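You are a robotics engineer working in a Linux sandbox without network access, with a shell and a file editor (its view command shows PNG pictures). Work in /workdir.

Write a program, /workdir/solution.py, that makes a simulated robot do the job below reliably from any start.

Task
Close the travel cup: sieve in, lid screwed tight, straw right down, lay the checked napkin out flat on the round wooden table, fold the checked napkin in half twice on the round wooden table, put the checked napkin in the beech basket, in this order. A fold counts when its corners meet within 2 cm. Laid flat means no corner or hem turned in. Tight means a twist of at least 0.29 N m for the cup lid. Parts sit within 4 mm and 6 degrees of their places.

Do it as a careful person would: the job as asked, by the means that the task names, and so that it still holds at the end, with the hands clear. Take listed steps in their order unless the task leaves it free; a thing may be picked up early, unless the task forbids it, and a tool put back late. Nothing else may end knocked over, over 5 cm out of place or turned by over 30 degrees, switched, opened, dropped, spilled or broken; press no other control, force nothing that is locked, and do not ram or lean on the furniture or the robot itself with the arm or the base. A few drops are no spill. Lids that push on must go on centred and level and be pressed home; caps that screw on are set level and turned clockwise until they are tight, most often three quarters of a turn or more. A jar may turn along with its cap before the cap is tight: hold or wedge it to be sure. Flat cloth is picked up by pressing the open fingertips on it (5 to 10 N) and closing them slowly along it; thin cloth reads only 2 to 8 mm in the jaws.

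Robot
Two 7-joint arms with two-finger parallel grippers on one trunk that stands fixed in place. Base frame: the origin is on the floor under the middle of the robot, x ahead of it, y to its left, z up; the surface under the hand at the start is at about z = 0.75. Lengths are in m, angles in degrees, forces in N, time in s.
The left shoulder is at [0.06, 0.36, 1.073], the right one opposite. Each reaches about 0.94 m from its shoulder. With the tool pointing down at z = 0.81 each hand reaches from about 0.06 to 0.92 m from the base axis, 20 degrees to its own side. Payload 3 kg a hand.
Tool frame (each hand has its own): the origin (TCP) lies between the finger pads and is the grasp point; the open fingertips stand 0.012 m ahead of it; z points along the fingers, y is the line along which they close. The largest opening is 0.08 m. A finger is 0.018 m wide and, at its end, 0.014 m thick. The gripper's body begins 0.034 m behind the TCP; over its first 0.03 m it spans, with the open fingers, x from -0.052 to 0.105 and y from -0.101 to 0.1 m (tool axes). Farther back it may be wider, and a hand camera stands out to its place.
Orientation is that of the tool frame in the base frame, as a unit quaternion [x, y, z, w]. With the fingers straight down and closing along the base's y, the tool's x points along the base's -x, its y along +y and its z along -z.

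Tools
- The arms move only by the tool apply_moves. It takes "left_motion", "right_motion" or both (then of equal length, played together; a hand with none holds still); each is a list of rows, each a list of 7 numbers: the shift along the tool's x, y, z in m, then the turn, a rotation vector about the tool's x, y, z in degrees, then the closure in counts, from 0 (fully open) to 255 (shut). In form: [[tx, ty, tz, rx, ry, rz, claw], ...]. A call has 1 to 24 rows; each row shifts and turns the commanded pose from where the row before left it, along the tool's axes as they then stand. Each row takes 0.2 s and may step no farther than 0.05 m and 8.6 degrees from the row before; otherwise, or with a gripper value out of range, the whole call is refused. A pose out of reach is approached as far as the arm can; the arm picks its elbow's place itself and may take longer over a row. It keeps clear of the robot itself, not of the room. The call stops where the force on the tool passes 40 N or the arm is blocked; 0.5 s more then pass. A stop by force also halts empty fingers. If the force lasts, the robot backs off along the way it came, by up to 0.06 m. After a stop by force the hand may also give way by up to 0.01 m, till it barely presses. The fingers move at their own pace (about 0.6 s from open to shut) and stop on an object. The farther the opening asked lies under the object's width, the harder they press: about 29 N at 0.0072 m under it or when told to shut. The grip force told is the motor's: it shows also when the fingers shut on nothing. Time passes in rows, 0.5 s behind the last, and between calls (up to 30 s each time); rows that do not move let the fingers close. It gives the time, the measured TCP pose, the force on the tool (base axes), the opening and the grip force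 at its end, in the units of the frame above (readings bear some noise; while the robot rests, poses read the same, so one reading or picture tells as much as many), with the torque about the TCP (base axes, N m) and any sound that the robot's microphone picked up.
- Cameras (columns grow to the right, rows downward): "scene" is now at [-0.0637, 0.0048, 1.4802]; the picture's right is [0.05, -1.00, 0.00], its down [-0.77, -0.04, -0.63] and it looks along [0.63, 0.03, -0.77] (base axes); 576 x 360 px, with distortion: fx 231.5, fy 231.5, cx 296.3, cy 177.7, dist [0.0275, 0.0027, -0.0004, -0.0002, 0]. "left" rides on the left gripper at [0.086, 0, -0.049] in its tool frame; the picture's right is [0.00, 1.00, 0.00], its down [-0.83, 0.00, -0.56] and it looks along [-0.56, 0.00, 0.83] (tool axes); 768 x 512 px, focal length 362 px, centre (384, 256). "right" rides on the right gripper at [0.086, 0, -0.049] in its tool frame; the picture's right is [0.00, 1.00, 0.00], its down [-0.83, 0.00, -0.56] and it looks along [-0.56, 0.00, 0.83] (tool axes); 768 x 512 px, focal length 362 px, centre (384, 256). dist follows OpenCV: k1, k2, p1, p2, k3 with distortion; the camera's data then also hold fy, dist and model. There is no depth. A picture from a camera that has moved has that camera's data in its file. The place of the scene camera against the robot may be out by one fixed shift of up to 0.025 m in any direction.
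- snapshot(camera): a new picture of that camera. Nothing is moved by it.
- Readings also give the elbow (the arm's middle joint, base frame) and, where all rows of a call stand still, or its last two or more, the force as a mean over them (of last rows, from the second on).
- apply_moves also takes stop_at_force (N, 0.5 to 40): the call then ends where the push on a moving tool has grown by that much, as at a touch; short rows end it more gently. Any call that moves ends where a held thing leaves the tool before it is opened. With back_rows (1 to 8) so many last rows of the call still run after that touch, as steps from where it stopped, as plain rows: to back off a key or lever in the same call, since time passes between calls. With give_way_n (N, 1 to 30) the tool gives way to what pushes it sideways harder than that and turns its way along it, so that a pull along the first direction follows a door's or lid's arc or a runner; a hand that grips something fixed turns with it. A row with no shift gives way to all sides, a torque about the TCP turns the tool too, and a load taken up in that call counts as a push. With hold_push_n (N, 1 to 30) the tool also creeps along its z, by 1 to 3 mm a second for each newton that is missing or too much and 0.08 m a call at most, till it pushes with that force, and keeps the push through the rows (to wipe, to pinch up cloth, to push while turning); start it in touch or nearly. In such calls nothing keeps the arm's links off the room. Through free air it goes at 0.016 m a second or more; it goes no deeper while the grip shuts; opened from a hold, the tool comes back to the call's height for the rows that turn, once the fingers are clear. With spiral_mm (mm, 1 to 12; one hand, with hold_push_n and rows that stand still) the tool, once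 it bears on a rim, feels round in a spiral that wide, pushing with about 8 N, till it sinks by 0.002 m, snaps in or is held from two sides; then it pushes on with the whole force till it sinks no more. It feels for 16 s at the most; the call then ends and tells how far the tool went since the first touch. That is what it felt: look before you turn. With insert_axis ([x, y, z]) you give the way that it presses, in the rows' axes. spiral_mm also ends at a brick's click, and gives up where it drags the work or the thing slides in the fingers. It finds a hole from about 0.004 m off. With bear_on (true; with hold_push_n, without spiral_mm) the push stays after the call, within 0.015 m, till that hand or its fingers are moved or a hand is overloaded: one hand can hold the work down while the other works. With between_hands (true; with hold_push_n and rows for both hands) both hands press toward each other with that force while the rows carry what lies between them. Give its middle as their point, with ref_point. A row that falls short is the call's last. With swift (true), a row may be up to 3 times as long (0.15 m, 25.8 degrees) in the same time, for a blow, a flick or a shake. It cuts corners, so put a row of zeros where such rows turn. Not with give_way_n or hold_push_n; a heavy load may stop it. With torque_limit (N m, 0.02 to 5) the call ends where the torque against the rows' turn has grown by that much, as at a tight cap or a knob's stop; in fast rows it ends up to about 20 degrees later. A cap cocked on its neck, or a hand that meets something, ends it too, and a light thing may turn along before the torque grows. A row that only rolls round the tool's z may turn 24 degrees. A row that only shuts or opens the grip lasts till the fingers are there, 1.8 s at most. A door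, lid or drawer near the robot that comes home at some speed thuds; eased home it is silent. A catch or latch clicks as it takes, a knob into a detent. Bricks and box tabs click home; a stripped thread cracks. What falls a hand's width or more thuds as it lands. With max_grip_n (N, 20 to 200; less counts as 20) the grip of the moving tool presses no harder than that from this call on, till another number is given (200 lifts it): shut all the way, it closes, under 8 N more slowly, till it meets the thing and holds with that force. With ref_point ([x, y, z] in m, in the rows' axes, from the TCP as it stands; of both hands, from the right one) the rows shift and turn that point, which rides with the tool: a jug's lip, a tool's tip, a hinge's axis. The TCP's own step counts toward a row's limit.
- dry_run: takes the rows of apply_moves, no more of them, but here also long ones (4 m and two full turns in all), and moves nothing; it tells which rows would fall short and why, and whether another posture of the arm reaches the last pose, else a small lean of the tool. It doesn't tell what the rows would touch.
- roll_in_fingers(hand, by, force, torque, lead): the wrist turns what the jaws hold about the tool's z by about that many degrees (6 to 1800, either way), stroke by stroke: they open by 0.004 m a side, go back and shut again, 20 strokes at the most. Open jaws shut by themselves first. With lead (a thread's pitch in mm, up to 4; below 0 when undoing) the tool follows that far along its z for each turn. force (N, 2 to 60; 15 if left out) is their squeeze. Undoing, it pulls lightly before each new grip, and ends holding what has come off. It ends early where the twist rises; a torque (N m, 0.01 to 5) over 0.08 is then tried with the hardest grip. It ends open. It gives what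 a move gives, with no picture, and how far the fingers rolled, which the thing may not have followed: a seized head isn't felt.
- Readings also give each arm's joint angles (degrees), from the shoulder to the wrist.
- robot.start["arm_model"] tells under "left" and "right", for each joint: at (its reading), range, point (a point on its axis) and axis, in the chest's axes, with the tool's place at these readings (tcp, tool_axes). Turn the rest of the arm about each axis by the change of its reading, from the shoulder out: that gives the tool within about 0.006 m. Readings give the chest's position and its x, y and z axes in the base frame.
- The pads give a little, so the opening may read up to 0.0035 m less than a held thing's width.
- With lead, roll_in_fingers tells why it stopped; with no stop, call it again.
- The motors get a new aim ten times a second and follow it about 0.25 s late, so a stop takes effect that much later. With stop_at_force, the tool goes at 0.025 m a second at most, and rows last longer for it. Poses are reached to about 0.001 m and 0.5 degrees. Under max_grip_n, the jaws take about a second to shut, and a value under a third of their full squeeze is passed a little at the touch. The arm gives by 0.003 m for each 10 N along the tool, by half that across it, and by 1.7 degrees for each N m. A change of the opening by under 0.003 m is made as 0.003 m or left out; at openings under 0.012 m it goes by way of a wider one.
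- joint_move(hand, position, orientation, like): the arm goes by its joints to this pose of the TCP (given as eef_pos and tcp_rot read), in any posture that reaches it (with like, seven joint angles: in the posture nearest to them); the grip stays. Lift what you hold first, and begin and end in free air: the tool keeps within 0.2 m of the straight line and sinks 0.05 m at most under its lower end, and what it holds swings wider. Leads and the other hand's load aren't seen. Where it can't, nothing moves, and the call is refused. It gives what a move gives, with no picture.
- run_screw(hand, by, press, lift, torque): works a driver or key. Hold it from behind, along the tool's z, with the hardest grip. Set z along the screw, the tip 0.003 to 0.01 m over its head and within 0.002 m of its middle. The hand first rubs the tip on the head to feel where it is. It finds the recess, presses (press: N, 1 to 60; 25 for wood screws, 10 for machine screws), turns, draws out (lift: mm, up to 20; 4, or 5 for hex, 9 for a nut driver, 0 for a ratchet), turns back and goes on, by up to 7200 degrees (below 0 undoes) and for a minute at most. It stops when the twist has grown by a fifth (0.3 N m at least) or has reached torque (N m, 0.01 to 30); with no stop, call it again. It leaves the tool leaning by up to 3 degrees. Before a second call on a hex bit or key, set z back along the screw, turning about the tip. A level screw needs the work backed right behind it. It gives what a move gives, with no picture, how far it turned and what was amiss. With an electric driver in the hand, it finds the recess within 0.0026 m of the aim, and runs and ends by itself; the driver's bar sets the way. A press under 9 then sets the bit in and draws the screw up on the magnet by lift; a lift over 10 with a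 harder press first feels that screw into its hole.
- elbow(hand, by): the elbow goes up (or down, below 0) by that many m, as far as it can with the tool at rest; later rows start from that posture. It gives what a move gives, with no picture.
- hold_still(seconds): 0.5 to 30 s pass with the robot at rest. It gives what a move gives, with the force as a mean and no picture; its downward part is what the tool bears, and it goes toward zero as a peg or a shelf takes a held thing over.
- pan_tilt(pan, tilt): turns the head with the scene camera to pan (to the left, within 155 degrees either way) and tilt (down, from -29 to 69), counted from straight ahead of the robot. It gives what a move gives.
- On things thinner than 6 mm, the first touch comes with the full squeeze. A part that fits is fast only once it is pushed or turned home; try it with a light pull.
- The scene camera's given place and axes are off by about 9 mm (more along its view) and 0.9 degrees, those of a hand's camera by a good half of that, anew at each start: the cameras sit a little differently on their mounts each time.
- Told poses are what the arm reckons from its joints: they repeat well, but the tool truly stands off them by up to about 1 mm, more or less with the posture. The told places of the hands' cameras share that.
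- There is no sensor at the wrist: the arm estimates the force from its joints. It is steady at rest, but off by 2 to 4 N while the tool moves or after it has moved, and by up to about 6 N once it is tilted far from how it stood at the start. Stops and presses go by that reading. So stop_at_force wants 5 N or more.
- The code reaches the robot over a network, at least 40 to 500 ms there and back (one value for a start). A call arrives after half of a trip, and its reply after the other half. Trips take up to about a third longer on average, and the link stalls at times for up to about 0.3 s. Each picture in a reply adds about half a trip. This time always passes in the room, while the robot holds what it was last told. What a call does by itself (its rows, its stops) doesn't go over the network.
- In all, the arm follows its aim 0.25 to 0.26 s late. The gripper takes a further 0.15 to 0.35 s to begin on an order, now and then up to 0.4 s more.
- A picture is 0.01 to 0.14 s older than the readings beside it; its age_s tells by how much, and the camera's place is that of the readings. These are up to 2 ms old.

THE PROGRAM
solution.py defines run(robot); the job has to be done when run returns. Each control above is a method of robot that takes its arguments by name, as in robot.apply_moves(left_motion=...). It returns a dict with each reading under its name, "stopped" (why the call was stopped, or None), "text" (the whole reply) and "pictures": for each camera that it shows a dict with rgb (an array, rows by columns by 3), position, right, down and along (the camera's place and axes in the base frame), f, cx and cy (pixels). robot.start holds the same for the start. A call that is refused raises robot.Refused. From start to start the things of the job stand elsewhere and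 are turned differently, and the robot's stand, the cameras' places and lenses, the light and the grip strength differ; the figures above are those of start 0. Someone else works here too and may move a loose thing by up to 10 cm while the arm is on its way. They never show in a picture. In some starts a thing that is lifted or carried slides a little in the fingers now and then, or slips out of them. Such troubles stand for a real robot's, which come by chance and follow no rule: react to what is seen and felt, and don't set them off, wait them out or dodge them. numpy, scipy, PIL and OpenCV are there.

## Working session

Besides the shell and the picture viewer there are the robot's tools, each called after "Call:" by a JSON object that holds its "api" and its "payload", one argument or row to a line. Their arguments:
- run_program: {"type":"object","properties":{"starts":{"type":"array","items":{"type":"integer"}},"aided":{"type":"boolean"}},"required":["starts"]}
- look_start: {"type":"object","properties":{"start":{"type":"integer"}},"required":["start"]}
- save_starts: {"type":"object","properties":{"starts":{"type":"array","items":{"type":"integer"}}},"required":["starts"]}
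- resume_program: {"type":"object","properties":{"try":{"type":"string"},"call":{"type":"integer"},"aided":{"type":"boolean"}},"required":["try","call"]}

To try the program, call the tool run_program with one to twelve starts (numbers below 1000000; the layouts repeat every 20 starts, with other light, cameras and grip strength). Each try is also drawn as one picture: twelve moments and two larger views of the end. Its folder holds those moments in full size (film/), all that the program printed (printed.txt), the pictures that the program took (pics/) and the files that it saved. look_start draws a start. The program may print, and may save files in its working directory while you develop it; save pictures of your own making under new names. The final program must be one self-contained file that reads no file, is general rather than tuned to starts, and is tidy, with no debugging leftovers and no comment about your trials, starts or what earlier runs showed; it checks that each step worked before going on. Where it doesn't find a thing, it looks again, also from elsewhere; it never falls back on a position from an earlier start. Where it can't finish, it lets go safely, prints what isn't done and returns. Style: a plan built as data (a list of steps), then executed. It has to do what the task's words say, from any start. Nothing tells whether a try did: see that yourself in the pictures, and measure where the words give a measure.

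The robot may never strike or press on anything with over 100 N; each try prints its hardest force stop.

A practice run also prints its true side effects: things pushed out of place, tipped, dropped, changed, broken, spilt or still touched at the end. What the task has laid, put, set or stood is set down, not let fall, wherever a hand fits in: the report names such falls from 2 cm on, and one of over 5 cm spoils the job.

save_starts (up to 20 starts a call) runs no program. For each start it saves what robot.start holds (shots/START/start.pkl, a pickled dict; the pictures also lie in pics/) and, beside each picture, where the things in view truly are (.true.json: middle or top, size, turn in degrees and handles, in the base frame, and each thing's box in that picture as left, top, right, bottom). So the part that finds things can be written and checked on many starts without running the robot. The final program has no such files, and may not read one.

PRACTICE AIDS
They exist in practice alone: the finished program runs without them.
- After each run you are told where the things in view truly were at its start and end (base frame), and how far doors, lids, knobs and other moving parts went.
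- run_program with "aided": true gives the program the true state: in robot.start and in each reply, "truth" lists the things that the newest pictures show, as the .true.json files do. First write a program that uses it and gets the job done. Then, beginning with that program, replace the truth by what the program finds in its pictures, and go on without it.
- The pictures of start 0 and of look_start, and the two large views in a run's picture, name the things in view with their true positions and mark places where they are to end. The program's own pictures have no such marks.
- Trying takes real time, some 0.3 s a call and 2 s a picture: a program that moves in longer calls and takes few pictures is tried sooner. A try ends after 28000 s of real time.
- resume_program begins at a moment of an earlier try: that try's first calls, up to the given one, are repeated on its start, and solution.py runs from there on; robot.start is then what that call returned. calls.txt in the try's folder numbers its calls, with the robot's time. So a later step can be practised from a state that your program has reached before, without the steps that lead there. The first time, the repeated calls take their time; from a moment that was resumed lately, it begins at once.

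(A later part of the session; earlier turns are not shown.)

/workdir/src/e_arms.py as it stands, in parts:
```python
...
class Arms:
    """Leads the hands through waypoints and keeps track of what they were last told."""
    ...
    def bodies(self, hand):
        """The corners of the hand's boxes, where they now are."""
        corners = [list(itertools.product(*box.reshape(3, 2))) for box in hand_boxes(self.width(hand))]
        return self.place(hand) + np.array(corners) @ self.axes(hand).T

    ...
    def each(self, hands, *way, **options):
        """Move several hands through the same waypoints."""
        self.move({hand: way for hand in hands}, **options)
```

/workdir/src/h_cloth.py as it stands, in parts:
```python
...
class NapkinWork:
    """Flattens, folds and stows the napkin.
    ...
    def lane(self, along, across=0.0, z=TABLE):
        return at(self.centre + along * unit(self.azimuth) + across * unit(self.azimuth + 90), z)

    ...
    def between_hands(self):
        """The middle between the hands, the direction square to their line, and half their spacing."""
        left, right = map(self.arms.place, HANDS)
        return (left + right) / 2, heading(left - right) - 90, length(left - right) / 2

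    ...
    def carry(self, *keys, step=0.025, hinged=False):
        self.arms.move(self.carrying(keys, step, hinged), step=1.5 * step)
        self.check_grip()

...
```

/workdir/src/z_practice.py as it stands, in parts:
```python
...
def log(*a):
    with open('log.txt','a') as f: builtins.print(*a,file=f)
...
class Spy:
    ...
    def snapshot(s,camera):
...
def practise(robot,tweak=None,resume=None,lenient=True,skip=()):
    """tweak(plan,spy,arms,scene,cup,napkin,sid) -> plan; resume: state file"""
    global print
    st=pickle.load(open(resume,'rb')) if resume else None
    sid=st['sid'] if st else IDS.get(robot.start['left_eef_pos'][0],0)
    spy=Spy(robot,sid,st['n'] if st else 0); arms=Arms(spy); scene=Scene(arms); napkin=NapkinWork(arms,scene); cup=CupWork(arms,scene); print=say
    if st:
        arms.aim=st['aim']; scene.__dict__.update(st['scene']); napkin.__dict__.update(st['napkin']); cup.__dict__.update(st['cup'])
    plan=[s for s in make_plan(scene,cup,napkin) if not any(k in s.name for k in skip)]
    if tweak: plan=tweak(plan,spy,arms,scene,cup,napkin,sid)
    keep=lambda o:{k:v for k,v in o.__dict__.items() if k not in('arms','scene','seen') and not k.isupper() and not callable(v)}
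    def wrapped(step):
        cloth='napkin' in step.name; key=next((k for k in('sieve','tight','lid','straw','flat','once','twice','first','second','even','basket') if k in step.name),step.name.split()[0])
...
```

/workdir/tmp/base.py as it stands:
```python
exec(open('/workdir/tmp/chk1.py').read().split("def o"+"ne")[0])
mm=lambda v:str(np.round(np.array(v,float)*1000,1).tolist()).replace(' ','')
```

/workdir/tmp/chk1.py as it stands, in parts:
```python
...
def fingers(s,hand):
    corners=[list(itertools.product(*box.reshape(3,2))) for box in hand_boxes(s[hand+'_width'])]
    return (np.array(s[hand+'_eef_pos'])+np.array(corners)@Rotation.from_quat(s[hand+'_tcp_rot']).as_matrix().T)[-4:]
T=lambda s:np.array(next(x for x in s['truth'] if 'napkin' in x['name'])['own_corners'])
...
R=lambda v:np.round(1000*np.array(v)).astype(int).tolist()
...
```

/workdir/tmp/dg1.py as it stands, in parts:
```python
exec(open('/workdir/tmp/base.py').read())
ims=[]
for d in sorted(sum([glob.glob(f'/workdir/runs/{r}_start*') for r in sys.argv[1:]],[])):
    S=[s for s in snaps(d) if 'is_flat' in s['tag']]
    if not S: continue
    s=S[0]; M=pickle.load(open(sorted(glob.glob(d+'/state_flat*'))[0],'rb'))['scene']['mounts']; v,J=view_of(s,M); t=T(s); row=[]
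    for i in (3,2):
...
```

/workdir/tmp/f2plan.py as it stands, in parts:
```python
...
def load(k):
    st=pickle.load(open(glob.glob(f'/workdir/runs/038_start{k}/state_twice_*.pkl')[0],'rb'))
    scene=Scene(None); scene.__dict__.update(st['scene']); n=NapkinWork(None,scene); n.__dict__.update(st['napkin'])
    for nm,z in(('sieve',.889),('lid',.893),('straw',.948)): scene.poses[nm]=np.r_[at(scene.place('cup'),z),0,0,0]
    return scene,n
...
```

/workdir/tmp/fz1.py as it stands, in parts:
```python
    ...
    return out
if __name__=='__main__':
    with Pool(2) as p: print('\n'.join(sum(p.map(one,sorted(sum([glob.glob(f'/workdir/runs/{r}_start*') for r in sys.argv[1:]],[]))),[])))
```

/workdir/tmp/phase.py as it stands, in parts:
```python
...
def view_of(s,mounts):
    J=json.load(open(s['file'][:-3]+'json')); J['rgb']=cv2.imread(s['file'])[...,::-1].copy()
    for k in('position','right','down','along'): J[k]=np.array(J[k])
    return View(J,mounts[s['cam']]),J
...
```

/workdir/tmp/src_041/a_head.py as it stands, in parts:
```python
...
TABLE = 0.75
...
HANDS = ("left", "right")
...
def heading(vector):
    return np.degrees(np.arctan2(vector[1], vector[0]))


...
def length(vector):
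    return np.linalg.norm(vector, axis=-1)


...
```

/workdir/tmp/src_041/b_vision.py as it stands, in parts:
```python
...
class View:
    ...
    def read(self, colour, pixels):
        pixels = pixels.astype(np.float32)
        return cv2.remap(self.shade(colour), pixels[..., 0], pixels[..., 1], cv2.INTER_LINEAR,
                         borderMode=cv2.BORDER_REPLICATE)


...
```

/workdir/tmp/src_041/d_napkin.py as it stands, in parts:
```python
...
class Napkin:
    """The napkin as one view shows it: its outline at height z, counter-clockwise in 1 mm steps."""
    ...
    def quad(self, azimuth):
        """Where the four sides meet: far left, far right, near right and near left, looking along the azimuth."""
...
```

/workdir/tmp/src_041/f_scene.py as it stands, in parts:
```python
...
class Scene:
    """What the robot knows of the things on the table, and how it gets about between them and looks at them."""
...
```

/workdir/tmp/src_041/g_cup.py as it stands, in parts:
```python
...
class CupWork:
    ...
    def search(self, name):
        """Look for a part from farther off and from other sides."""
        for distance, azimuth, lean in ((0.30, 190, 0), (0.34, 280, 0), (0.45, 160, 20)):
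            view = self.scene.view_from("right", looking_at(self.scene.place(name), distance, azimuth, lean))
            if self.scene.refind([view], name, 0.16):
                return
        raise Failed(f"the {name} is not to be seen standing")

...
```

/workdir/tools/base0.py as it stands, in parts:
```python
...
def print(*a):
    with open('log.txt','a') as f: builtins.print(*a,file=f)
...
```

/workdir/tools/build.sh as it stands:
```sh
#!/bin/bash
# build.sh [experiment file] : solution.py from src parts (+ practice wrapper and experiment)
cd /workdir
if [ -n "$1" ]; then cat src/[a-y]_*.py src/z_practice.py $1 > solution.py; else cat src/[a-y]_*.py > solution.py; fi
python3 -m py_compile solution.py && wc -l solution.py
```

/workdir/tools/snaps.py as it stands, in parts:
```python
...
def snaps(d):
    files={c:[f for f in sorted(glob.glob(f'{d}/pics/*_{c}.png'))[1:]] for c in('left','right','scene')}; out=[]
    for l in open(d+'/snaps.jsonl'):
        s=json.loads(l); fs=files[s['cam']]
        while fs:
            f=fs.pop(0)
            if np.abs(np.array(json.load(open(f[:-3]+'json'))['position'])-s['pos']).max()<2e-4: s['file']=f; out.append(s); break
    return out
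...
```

```bash
cd /workdir; cat > tmp/dg2.py <<'E'
exec(open('/workdir/tmp/base.py').read())
def one(d):
    S=snaps(d); out=[]
    fs=sorted(glob.glob(d+'/state_flat*'))
    if not fs: return []
    st=pickle.load(open(fs[0],'rb')); sc=Scene(None); sc.__dict__.update(st['scene'])
    i=next((i for i,s in enumerate(S) if 'is_flat' in s['tag']),None)
    if i is None: return []
    row=[]
    for s in (S[i-1],S[i]):
        try:
            v,J=view_of(s,sc.mounts); v.fingers=list(fingers(s,'right')); t=T(s); n=Napkin(v,t.mean(0),sc.bodies().values()); q=n.quad(0)
            row.append(f"{mm(np.round(length((q-t)[:,:2]),3))} z{R(t[:,2]-.75)} s{R(length(t-np.roll(t,-1,0)))}".replace('.0','').replace(', ',','))
        except Exception as e: row.append(repr(e)[:30])
    mv=(T(S[i])-T(S[i-1]))[3]
    return [d[-12:].replace('start','')+' '+' -> '.join(row)+f' Dmove{R(mv[:2])}']
if __name__=='__main__':
    with Pool(2) as p: print('\n'.join(sum(p.map(one,sorted(sum([glob.glob(f'/workdir/runs/{r}_start*') for r in sys.argv[1:]],[]))),[])))
E
python3 tmp/dg2.py 039 040 041 042
```

```text
s/039_0 [1,3,8,9] z[1,1,1,3] s[320,335,323,334] -> [2,5,6,4] z[1,1,1,2] s[330,334,326,333] Dmove[20, -4]
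s/039_1 [1,4,12,15] z[1,1,1,1] s[330,319,329,326] -> [1,7,8,12] z[1,1,1,1] s[331,325,327,332] Dmove[13, -4]
/039_10 [2,5,8,9] z[1,1,1,1] s[329,325,330,330] -> [2,7,6,8] z[1,1,1,1] s[330,327,329,333] Dmove[17, -4]
/039_14 [2,7,4,8] z[1,1,1,2] s[328,323,330,326] -> [2,8,4,4] z[1,1,1,1] s[330,328,328,332] Dmove[15, -4]
/039_15 [2,4,11,8] z[1,1,1,1] s[331,320,326,324] -> [3,7,11,5] z[1,1,1,1] s[331,327,328,330] Dmove[22, -4]
s/039_2 [2,4,12,8] z[1,1,1,1] s[327,323,329,328] -> [3,7,8,6] z[1,1,1,1] s[330,329,329,333] Dmove[16, -3]
s/039_3 [2,4,8,8] z[1,1,1,1] s[329,323,329,326] -> [1,6,6,4] z[1,1,1,1] s[330,328,329,333] Dmove[15, -3]
s/039_4 [3,5,5,9] z[1,1,1,1] s[329,323,328,328] -> [4,8,3,7] z[1,1,1,1] s[331,330,326,330] Dmove[16, -5]
s/039_5 [2,7,12,11] z[1,1,1,1] s[334,324,326,320] -> [3,7,9,5] z[1,1,1,1] s[333,330,328,332] Dmove[12, 3]
s/039_6 [2,5,7,7] z[1,1,1,1] s[329,325,330,327] -> [2,7,7,5] z[1,1,1,1] s[330,329,327,332] Dmove[15, -3]
s/039_8 [3,5,4,4] z[1,1,1,1] s[328,326,331,330] -> [2,8,2,2] z[1,1,1,1] s[330,327,329,334] Dmove[14, -4]
s/039_9 [0,3,7,15] z[1,1,1,1] s[329,323,323,328] -> [1,5,5,11] z[1,1,1,1] s[331,329,322,331] Dmove[16, -6]
s/040_0 [0,5,9,5] z[1,1,1,1] s[328,322,331,329] -> [1,6,7,5] z[1,1,1,1] s[330,329,329,332] Dmove[16, -5]
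s/040_1 [2,4,11,14] z[1,1,1,1] s[330,320,330,329] -> [1,7,7,11] z[1,1,1,1] s[331,327,329,332] Dmove[15, -5]
/040_10 [2,5,8,13] z[1,1,1,1] s[329,321,330,327] -> [3,7,5,9] z[1,1,1,1] s[330,327,328,332] Dmove[14, -4]
/040_14 [2,7,8,9] z[1,1,5,2] s[331,312,329,327] -> [2,7,4,5] z[1,1,1,1] s[331,327,327,332] Dmove[9, -5]
/040_15 [2,4,7,9] z[1,1,1,1] s[329,324,330,327] -> [2,6,8,5] z[1,1,1,1] s[331,330,330,331] Dmove[19, -4]
s/040_2 [2,4,10,7] z[1,1,1,1] s[331,326,329,327] -> [3,7,8,4] z[1,1,1,1] s[331,329,328,333] Dmove[14, -3]
s/040_3 [1,4,5,6] z[1,1,1,1] s[330,325,330,329] -> [0,7,4,5] z[1,1,1,1] s[331,328,328,333] Dmove[16, -5]
s/040_4 [2,6,9,7] z[1,1,1,1] s[329,319,329,330] -> [3,8,5,5] z[1,1,1,1] s[330,327,327,333] Dmove[17, -2]
s/040_5 [4,4,11,16] z[1,1,1,1] s[319,319,323,322] -> [2,6,12,6] z[1,1,1,1] s[329,331,328,331] Dmove[12, -2]
s/040_6 [2,106,9,2] z[1,1,1,2] s[243,256,324,337] -> [1,122,8,1] z[1,1,2,2] s[258,261,320,336] Dmove[2, -4]
s/040_8 [3,5,5,8] z[1,1,1,2] s[329,322,328,329] -> [2,6,4,6] z[1,1,1,1] s[331,327,327,331] Dmove[16, -4]
s/040_9 [2,3,10,12] z[1,1,1,1] s[329,324,332,329] -> [2,5,7,10] z[1,1,1,1] s[331,329,330,332] Dmove[15, -4]
041_100 [1,3,10,5] z[1,1,13,3] s[330,325,328,335] -> [2,4,8,4] z[1,1,7,3] s[331,327,328,333] Dmove[11, -10]
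041_101 [3,4,8,10] z[1,1,1,1] s[329,321,327,329] -> [2,6,5,7] z[1,1,1,1] s[330,327,327,333] Dmove[17, -2]
041_104 [2,4,5,6] z[1,1,1,2] s[330,322,330,328] -> [1,6,2,4] z[1,1,1,1] s[332,329,329,333] Dmove[16, -4]
041_105 [2,4,11,10] z[1,1,1,1] s[328,327,328,327] -> [1,6,11,7] z[1,1,1,1] s[330,330,325,331] Dmove[17, -2]
041_107 [2,5,8,12] z[1,1,1,1] s[330,326,332,328] -> [2,7,5,10] z[1,1,1,1] s[330,329,330,334] Dmove[16, -2]
041_109 [2,6,5,10] z[1,1,1,1] s[329,324,322,328] -> [3,7,4,9] z[1,1,1,1] s[331,328,321,331] Dmove[15, -3]
041_110 [2,5,4,13] z[1,1,1,5] s[329,331,326,333] -> [2,6,4,12] z[1,1,1,5] s[329,332,325,333] Dmove[14, -8]
041_111 [3,4,3,12] z[1,1,1,1] s[318,327,327,328] -> [3,7,3,7] z[1,1,1,1] s[329,327,328,332] Dmove[18, -1]
041_112 [1,5,5,12] z[1,1,1,1] s[326,323,333,331] -> [2,7,2,9] z[1,1,1,1] s[329,329,332,333] Dmove[19, -5]
041_115 [5,6,6,6] z[1,1,1,1] s[330,318,327,327] -> [4,9,3,4] z[1,1,1,1] s[331,327,328,330] Dmove[17, -5]
041_116 [1,6,12,6] z[1,1,1,1] s[330,324,331,328] -> [2,7,11,4] z[1,1,1,1] s[330,327,330,333] Dmove[14, -5]
041_117 [1,5,5,11] z[1,1,1,2] s[328,325,333,328] -> [2,7,3,9] z[1,1,1,1] s[329,329,330,332] Dmove[18, -3]
s/042_0 [1,4,13,7] z[1,1,1,1] s[328,317,323,329] -> [1,5,11,5] z[1,1,1,1] s[328,325,322,333] Dmove[7, -4]
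s/042_1 [7,22,9,8] z[1,1,1,2] s[328,289,330,335] -> [8,37,5,7] z[1,1,1,2] s[321,284,332,333] Dmove[8, -10]
/042_10 [1,5,9,13] z[1,1,1,1] s[329,323,331,328] -> [2,7,6,10] z[1,1,1,1] s[331,327,328,333] Dmove[14, -4]
/042_12 [1,4,5,16] z[1,1,1,1] s[329,323,318,326] -> [2,6,4,14] z[1,1,1,1] s[330,328,319,328] Dmove[11, -5]
/042_15 [1,5,6,12] z[1,1,1,1] s[330,326,329,328] -> [2,7,5,5] z[1,1,1,1] s[331,330,329,332] Dmove[21, -3]
s/042_2 [3,5,12,7] z[1,1,1,1] s[329,324,329,327] -> [2,8,9,6] z[1,1,1,1] s[331,328,327,333] Dmove[16, -3]
s/042_3 [1,3,2,14] z[1,1,1,1] s[326,333,322,327] -> [2,6,2,9] z[1,1,1,1] s[330,332,323,331] Dmove[16, -5]
s/042_4 [3,6,5,8] z[1,1,1,1] s[330,324,330,327] -> [3,9,2,5] z[1,1,1,1] s[331,329,330,332] Dmove[17, -2]
s/042_5 [2,3,12,7] z[1,1,1,1] s[328,324,331,329] -> [1,6,10,5] z[1,1,1,1] s[331,330,330,331] Dmove[17, -3]
s/042_6 [0,5,4,19] z[1,1,1,1] s[327,327,323,319] -> [2,7,6,12] z[1,1,1,1] s[330,329,324,324] Dmove[14, -4]
s/042_7 [2,5,8,13] z[1,1,1,1] s[328,324,329,327] -> [3,8,6,10] z[1,1,1,1] s[331,329,327,332] Dmove[15, -4]
s/042_9 [1,3,9,13] z[1,1,1,2] s[330,324,329,327] -> [1,5,8,11] z[1,1,1,1] s[331,328,329,332] Dmove[17, -1]
```

```bash
cd /workdir; cp -r src tmp/src_042; cat > tmp/x43.py <<'E'

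SKIP=()
def run(robot):
    global print
    st=pickle.load(open('/workdir/runs/042_start1/state_flat_72.pkl','rb'))
    spy=Spy(robot,1,54); spy.cup=False; arms=Arms(spy); scene=Scene(arms); n=NapkinWork(arms,scene); print=say
    scene.__dict__.update(st['scene']); n.__dict__.update(st['napkin'])
    for h in HANDS: arms.aim[h][6]=0
    def pic(k=1):
        for _ in range(k): spy.snapshot('scene')
    az=n.azimuth; top=(n.lane(-0.06),TABLE+.37,az); half=n.between_hands()[2]-.002; far=.17
    pic()
    curve=[(n.lane(far-b),TABLE+h,az,half) for b,h in n.LAYING]
    n.carry((*top,half),curve[0],step=.03); pic(); arms.each(HANDS,dict(rows=3)); pic(3)
    keys=[(n.lane(far-b),TABLE+h,az,half) for b,h in [(0,.335),(.001,.32),(.003,.30),(.03,.278),(.07,.247),(.135,.195)]]
    for a,b in zip(keys,keys[1:]): n.carry(a,b); pic()
E
tools/build.sh tmp/x43.py; sed -n 50,58p runs/042_start1/calls.txt | cut -c1-150
```

```text
2068 solution.py
50 104.2 s apply_moves
51 107.4 s apply_moves
52 108.7 s apply_moves
53 113.2 s apply_moves
54 114.4 s apply_moves
55 116.8 s apply_moves
56 118.1 s apply_moves
57 122.5 s apply_moves
58 125.0 s apply_moves
```

Call:
{"api": "resume_program", "payload": {
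  "try": "042_start1",
  "call": 54,
  "aided": true
}}

```text
start 1: the program ran to its end; ended at 126 s after 17 calls; force stops 0; side effects: picnic napkin is still touched; picture: runs/043_start1/film.png
truly, at the start (base frame, m): travel cup middle [0.661, -0.041, 0.814], turned -90.0 degrees; pip sieve middle [0.758, -0.043, 0.773], turned -90.0 degrees; drinking straw middle [0.761, 0.044, 0.849], turned -90.0 degrees; cup lid middle [0.661, 0.046, 0.774], turned -90.0 degrees; checked napkin middle [0.598, -0.279, 0.767], its own corners [[0.7, -0.22, 0.752], [0.692, -0.31, 0.751], [0.613, -0.434, 0.751], [0.507, -0.239, 0.752]], 32% lying open; round wooden table top [0.883, -0.281, 0.75], turned -90.0 degrees; beech basket inside top [0.701, -0.556, 0.755], turned -90.0 degrees; cup tray middle [0.706, -0.001, 0.772], turned -90.0 degrees
truly, at the end (base frame, m): travel cup middle [0.661, -0.041, 0.814], turned -90.0 degrees; pip sieve middle [0.758, -0.043, 0.773], turned -90.0 degrees; drinking straw middle [0.761, 0.044, 0.849], turned -90.0 degrees; cup lid middle [0.661, 0.046, 0.774], turned -90.0 degrees; checked napkin middle [0.664, -0.271, 0.814], its own corners [[0.785, -0.117, 0.751], [0.761, -0.436, 0.751], [0.633, -0.43, 0.934], [0.633, -0.105, 0.94]], 44% lying open; round wooden table top [0.883, -0.281, 0.75], turned -90.0 degrees; beech basket inside top [0.701, -0.556, 0.755], turned -90.0 degrees; cup tray middle [0.706, -0.001, 0.772], turned -90.0 degrees; beech basket middle [0.701, -0.556, 0.77], turned -90.0 degrees
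```

```bash
cd /workdir; cut -c1-170 runs/043_start1/log.txt | sed 's/ q\[[-0-9,]*\]//g'; ls runs/043_start1/pics | head -30; python3 - <<'E'
import cv2,glob,numpy as np
fs=sorted(glob.glob('/workdir/runs/043_start1/pics/*scene.png'))[-10:]
ims=[cv2.resize(cv2.imread(f)[60:260,250:450],None,fx=1.55,fy=1.55,interpolation=cv2.INTER_CUBIC) for f in fs]
cv2.imwrite('/workdir/tmp/m.png',np.vstack([np.hstack(ims[:5]),np.hstack(ims[5:])]))
E
```

```text
#55 PIC scene pic<_run_code<_run_module_as_main [[512,-225,788],[496,-533,807],[488,-530,1108],[489,-204,1115]] 0.1 1.125
#56 t117 _run_code<_run_module_as_main l[718,-212,1084] F[-2,2,-1] T-0.12 w0.0018 g30 r[718,-518,1084] F[2,0,0] T-0.04 w0.0022 g30 q[-6,30,1,74,
#57 PIC scene pic<_run_code<_run_module_as_main [[744,-221,755],[711,-527,771],[718,-529,1073],[720,-206,1078]] 0.1 1.089
#58 t119 _run_code<_run_module_as_main l[718,-213,1085] F[-2,2,-2] T-0.15 w0.0018 g30 r[718,-518,1084] F[2,0,0] T-0.04 w0.0022 g30 q[-6,30,1,74,
#59 PIC scene pic<_run_code<_run_module_as_main [[747,-229,756],[706,-531,771],[718,-529,1073],[720,-207,1078]] 0.11 1.089
#60 PIC scene pic<_run_code<_run_module_as_main [[750,-225,756],[716,-531,771],[718,-529,1073],[720,-207,1078]] 0.1 1.089
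#61 PIC scene pic<_run_code<_run_module_as_main [[755,-227,756],[723,-531,771],[718,-529,1073],[720,-207,1078]] 0.1 1.089
#62 t120 _run_code<_run_module_as_main l[718,-213,1070] F[0,1,0] T-0.14 w0.0018 g30 r[718,-518,1069] F[2,1,1] T-0.02 w0.0022 g30 q[-6,30,1,76,-1
#63 PIC scene pic<_run_code<_run_module_as_main [[746,-227,751],[716,-530,756],[717,-529,1058],[720,-207,1063]] 0.1 1.074
#64 t122 _run_code<_run_module_as_main l[715,-213,1050] F[-2,1,0] T-0.1 w0.0018 g30 r[715,-518,1049] F[1,0,1] T0.05 w0.0022 g31 q[-6,30,1,79,-1,
#65 PIC scene pic<_run_code<_run_module_as_main [[749,-228,751],[708,-534,751],[715,-529,1037],[717,-206,1043]] 0.15 1.053
#66 t123 _run_code<_run_module_as_main l[689,-212,1028] F[0,1,0] T-0.11 w0.0018 g30 r[688,-518,1026] F[0,0,2] T0.16 w0.0022 g30 q[-6,26,1,90,-1,
#67 PIC scene pic<_run_code<_run_module_as_main [[745,-224,751],[711,-536,751],[688,-530,1015],[690,-205,1022]] 0.17 1.032
#68 t124 _run_code<_run_module_as_main l[648,-213,996] F[0,2,0] T-0.04 w0.0018 g30 r[648,-519,997] F[0,1,1] T0.05 w0.0022 g30 q[-6,20,2,103,-1,5
#69 PIC scene pic<_run_code<_run_module_as_main [[739,-220,751],[711,-536,751],[648,-530,985],[648,-206,991]] 0.27 1.002
#70 t126 _run_code<_run_module_as_main l[583,-212,945] F[1,0,1] T-0.1 w0.0018 g29 r[583,-518,945] F[2,0,0] T0.03 w0.0022 g29 q[-7,14,1,120,-1,46
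#71 PIC scene pic<_run_code<_run_module_as_main [[735,-217,751],[711,-536,751],[583,-530,933],[584,-205,940]] 0.44 0.95
073_scene.json
073_scene.png
075_scene.json
075_scene.png
077_scene.json
077_scene.png
078_scene.json
078_scene.png
079_scene.json
079_scene.png
081_scene.json
081_scene.png
083_scene.json
083_scene.png
085_scene.json
085_scene.png
087_scene.json
087_scene.png
089_scene.json
089_scene.png
```

View /workdir/tmp/m.png

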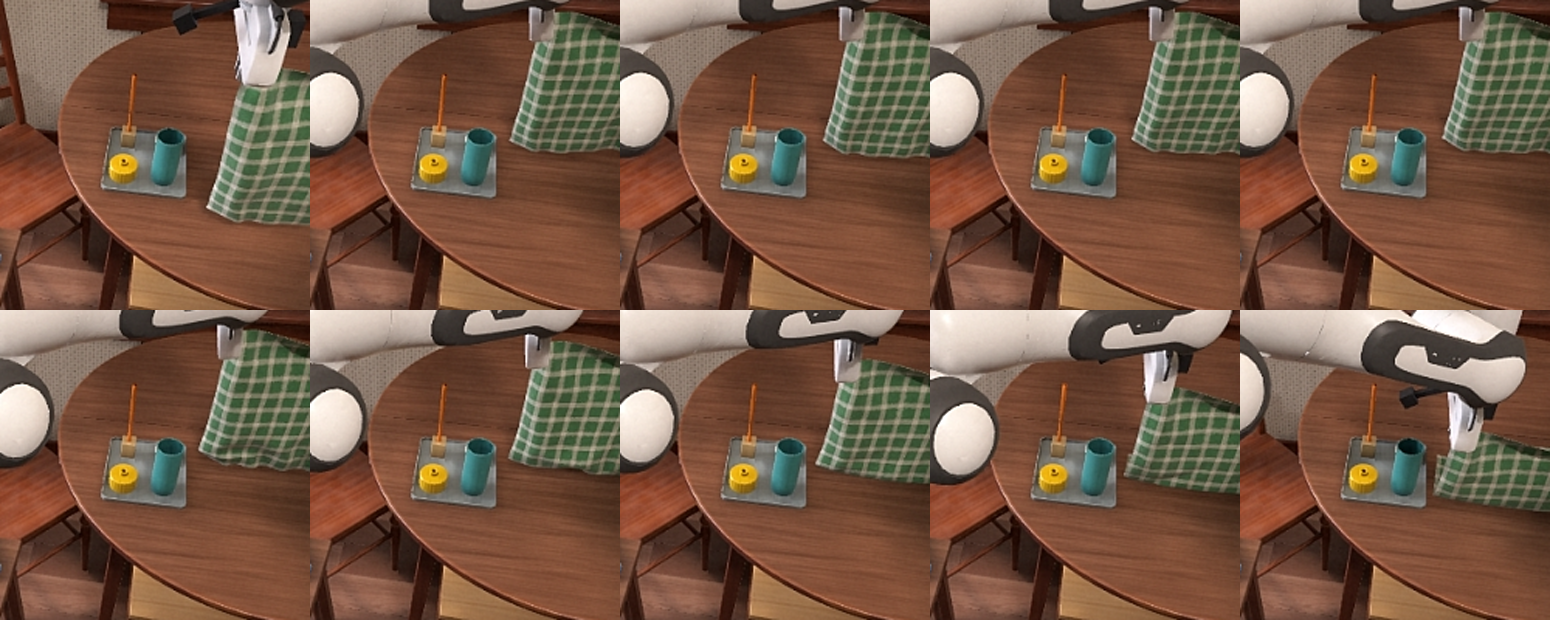

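```bash
cd /workdir; cat > tmp/dg3.py <<'E'
exec(open('/workdir/tmp/base.py').read())
rows=[]
for d in sorted(sum([glob.glob(f'/workdir/runs/{r}_start*') for r in sys.argv[1:]],[])):
    S=snaps(d)
    i=next((i for i,s in enumerate(S) if 'is_flat' in s['tag']),None)
    j=next((i for i,s in enumerate(S) if s['tag'].startswith('flatten')),None)
    if i is None or j is None: continue
    s=S[j]; A=Rotation.from_quat(s['left_tcp_rot']).as_matrix(); loc=(T(s)[3]-np.array(s['left_eef_pos']))@A
    t=T(S[i]); t0=T(S[j-1])
    # hand's landing place vs true corner before
    L=open(d+'/log.txt').read().split('\n'); k=next(k for k,l in enumerate(L) if 'land<take_up<scoop l[' in l); p=np.array(eval(re.search(r'l(\[[-\d,]*\])',L[k+1]).group(1)))/1000
    w=re.search(r' w([\d.]+)',L[k+3]).group(1)
    O=np.r_[SH[int(d.split('start')[-1])%20],0] if 'SH' in dir() else 0
    rows.append((length(t[2]-t[3]),f"{d[-12:].replace('start','')} D-in-tool{R(loc)} w{w} CD{R(length(t[2]-t[3]))} DA{R(length(t[0]-t[3]))} az{heading(A[:,0]):.0f} top{next(x for x in S[i]['truth'] if 'napkin' in x['name'])['top_z']}"))
for _,r in sorted(rows): print(r)
E
python3 tmp/dg3.py 039 040 041 042
```

```text
Traceback (most recent call last):
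  File "/workdir/tmp/dg3.py", line 11, in <module>
    L=open(d+'/log.txt').read().split('\n'); k=next(k for k,l in enumerate(L) if 'land<take_up<scoop l[' in l); p=np.array(eval(re.search(r'l(\[[-\d,]*\])',L[k+1]).group(1)))/1000
                                               ~~~~^^^^^^^^^^^^^^^^^^^^^^^^^^^^^^^^^^^^^^^^^^^^^^^^^^^^^^^^^^^
StopIteration
```

```bash
cd /workdir; sed -i "s/k=next(k for k,l in enumerate(L) if 'land<take_up<scoop l\[' in l); p=.*/k=next(k for k,l in enumerate(L) if 'PIC right flatten' in l)/; s/L\[k+3\]/L[k-2]/" tmp/dg3.py; python3 tmp/dg3.py 039 040 041 042
```

```text
/042_12 D-in-tool[6, 0, 10] w0.002 CD319 DA328 az60 top0.761
s/040_6 D-in-tool[7, 0, 2] w0.002 CD320 DA336 az61 top0.761
041_109 D-in-tool[5, 0, 13] w0.0023 CD321 DA331 az61 top0.76
s/042_0 D-in-tool[9, 0, 12] w0.0021 CD322 DA333 az61 top0.76
s/039_9 D-in-tool[4, 0, 13] w0.0019 CD322 DA331 az59 top0.763
s/042_3 D-in-tool[6, 0, 13] w0.0017 CD323 DA331 az60 top0.763
s/042_6 D-in-tool[5, 0, 13] w0.0023 CD324 DA324 az61 top0.763
041_110 D-in-tool[7, -1, 8] w0.0019 CD325 DA333 az59 top0.759
041_105 D-in-tool[10, 0, 13] w0.0019 CD325 DA331 az60 top0.758
s/039_0 D-in-tool[0, 0, -7] w0.0018 CD326 DA333 az60 top0.76
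s/039_4 D-in-tool[9, 0, 12] w0.0021 CD326 DA330 az60 top0.757
041_101 D-in-tool[7, 0, 13] w0.002 CD327 DA333 az61 top0.758
s/039_1 D-in-tool[8, 0, 14] w0.0022 CD327 DA332 az61 top0.758
s/040_4 D-in-tool[9, 0, 12] w0.0021 CD327 DA333 az60 top0.757
s/040_8 D-in-tool[6, 1, 12] w0.0021 CD327 DA331 az61 top0.758
/040_14 D-in-tool[8, -1, 12] w0.0022 CD327 DA332 az60 top0.758
s/042_2 D-in-tool[8, 0, 13] w0.0022 CD327 DA333 az61 top0.759
s/039_6 D-in-tool[10, 0, 13] w0.0024 CD327 DA332 az61 top0.758
s/042_7 D-in-tool[8, 0, 12] w0.0021 CD327 DA332 az57 top0.757
041_111 D-in-tool[8, 0, 13] w0.0023 CD328 DA332 az60 top0.76
s/039_5 D-in-tool[7, -1, 13] w0.0024 CD328 DA332 az53 top0.758
s/040_3 D-in-tool[9, -1, 13] w0.0021 CD328 DA333 az60 top0.758
041_100 D-in-tool[12, 0, -1] w0.0017 CD328 DA333 az61 top0.757
/042_10 D-in-tool[9, 0, 12] w0.0021 CD328 DA333 az61 top0.757
s/040_2 D-in-tool[8, 0, 13] w0.0022 CD328 DA333 az61 top0.759
/040_10 D-in-tool[8, 0, 12] w0.0021 CD328 DA332 az59 top0.759
/039_14 D-in-tool[8, -1, 13] w0.0022 CD328 DA332 az61 top0.758
/039_15 D-in-tool[7, -1, 13] w0.0022 CD328 DA330 az60 top0.757
s/040_5 D-in-tool[5, 0, 12] w0.002 CD328 DA331 az55 top0.757
041_115 D-in-tool[8, -1, 13] w0.0021 CD328 DA330 az60 top0.759
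s/039_8 D-in-tool[9, 0, 11] w0.0023 CD329 DA334 az59 top0.758
/039_10 D-in-tool[9, 0, 12] w0.0021 CD329 DA333 az61 top0.758
s/040_1 D-in-tool[9, -1, 14] w0.0022 CD329 DA332 az59 top0.757
s/039_2 D-in-tool[8, 0, 12] w0.0022 CD329 DA333 az60 top0.759
s/039_3 D-in-tool[8, 0, 13] w0.0021 CD329 DA333 az61 top0.758
s/042_9 D-in-tool[9, -1, 13] w0.0019 CD329 DA332 az60 top0.759
s/040_0 D-in-tool[10, -1, 13] w0.0021 CD329 DA332 az59 top0.758
041_104 D-in-tool[11, -1, 13] w0.0019 CD329 DA333 az59 top0.759
/042_15 D-in-tool[7, -1, 13] w0.0022 CD329 DA332 az60 top0.758
041_116 D-in-tool[9, 0, 13] w0.002 CD330 DA333 az60 top0.758
s/040_9 D-in-tool[10, 0, 12] w0.0019 CD330 DA332 az59 top0.757
041_107 D-in-tool[8, 1, 12] w0.0023 CD330 DA334 az61 top0.757
/040_15 D-in-tool[10, 0, 13] w0.0022 CD330 DA331 az60 top0.758
041_117 D-in-tool[11, 0, 13] w0.002 CD330 DA332 az60 top0.757
s/042_4 D-in-tool[10, 0, 12] w0.0021 CD330 DA332 az59 top0.758
s/042_5 D-in-tool[9, -1, 13] w0.002 CD330 DA331 az59 top0.757
041_112 D-in-tool[9, -1, 12] w0.0022 CD332 DA333 az58 top0.757
s/042_1 D-in-tool[7, -1, 5] w0.0018 CD332 DA333 az59 top0.766
```

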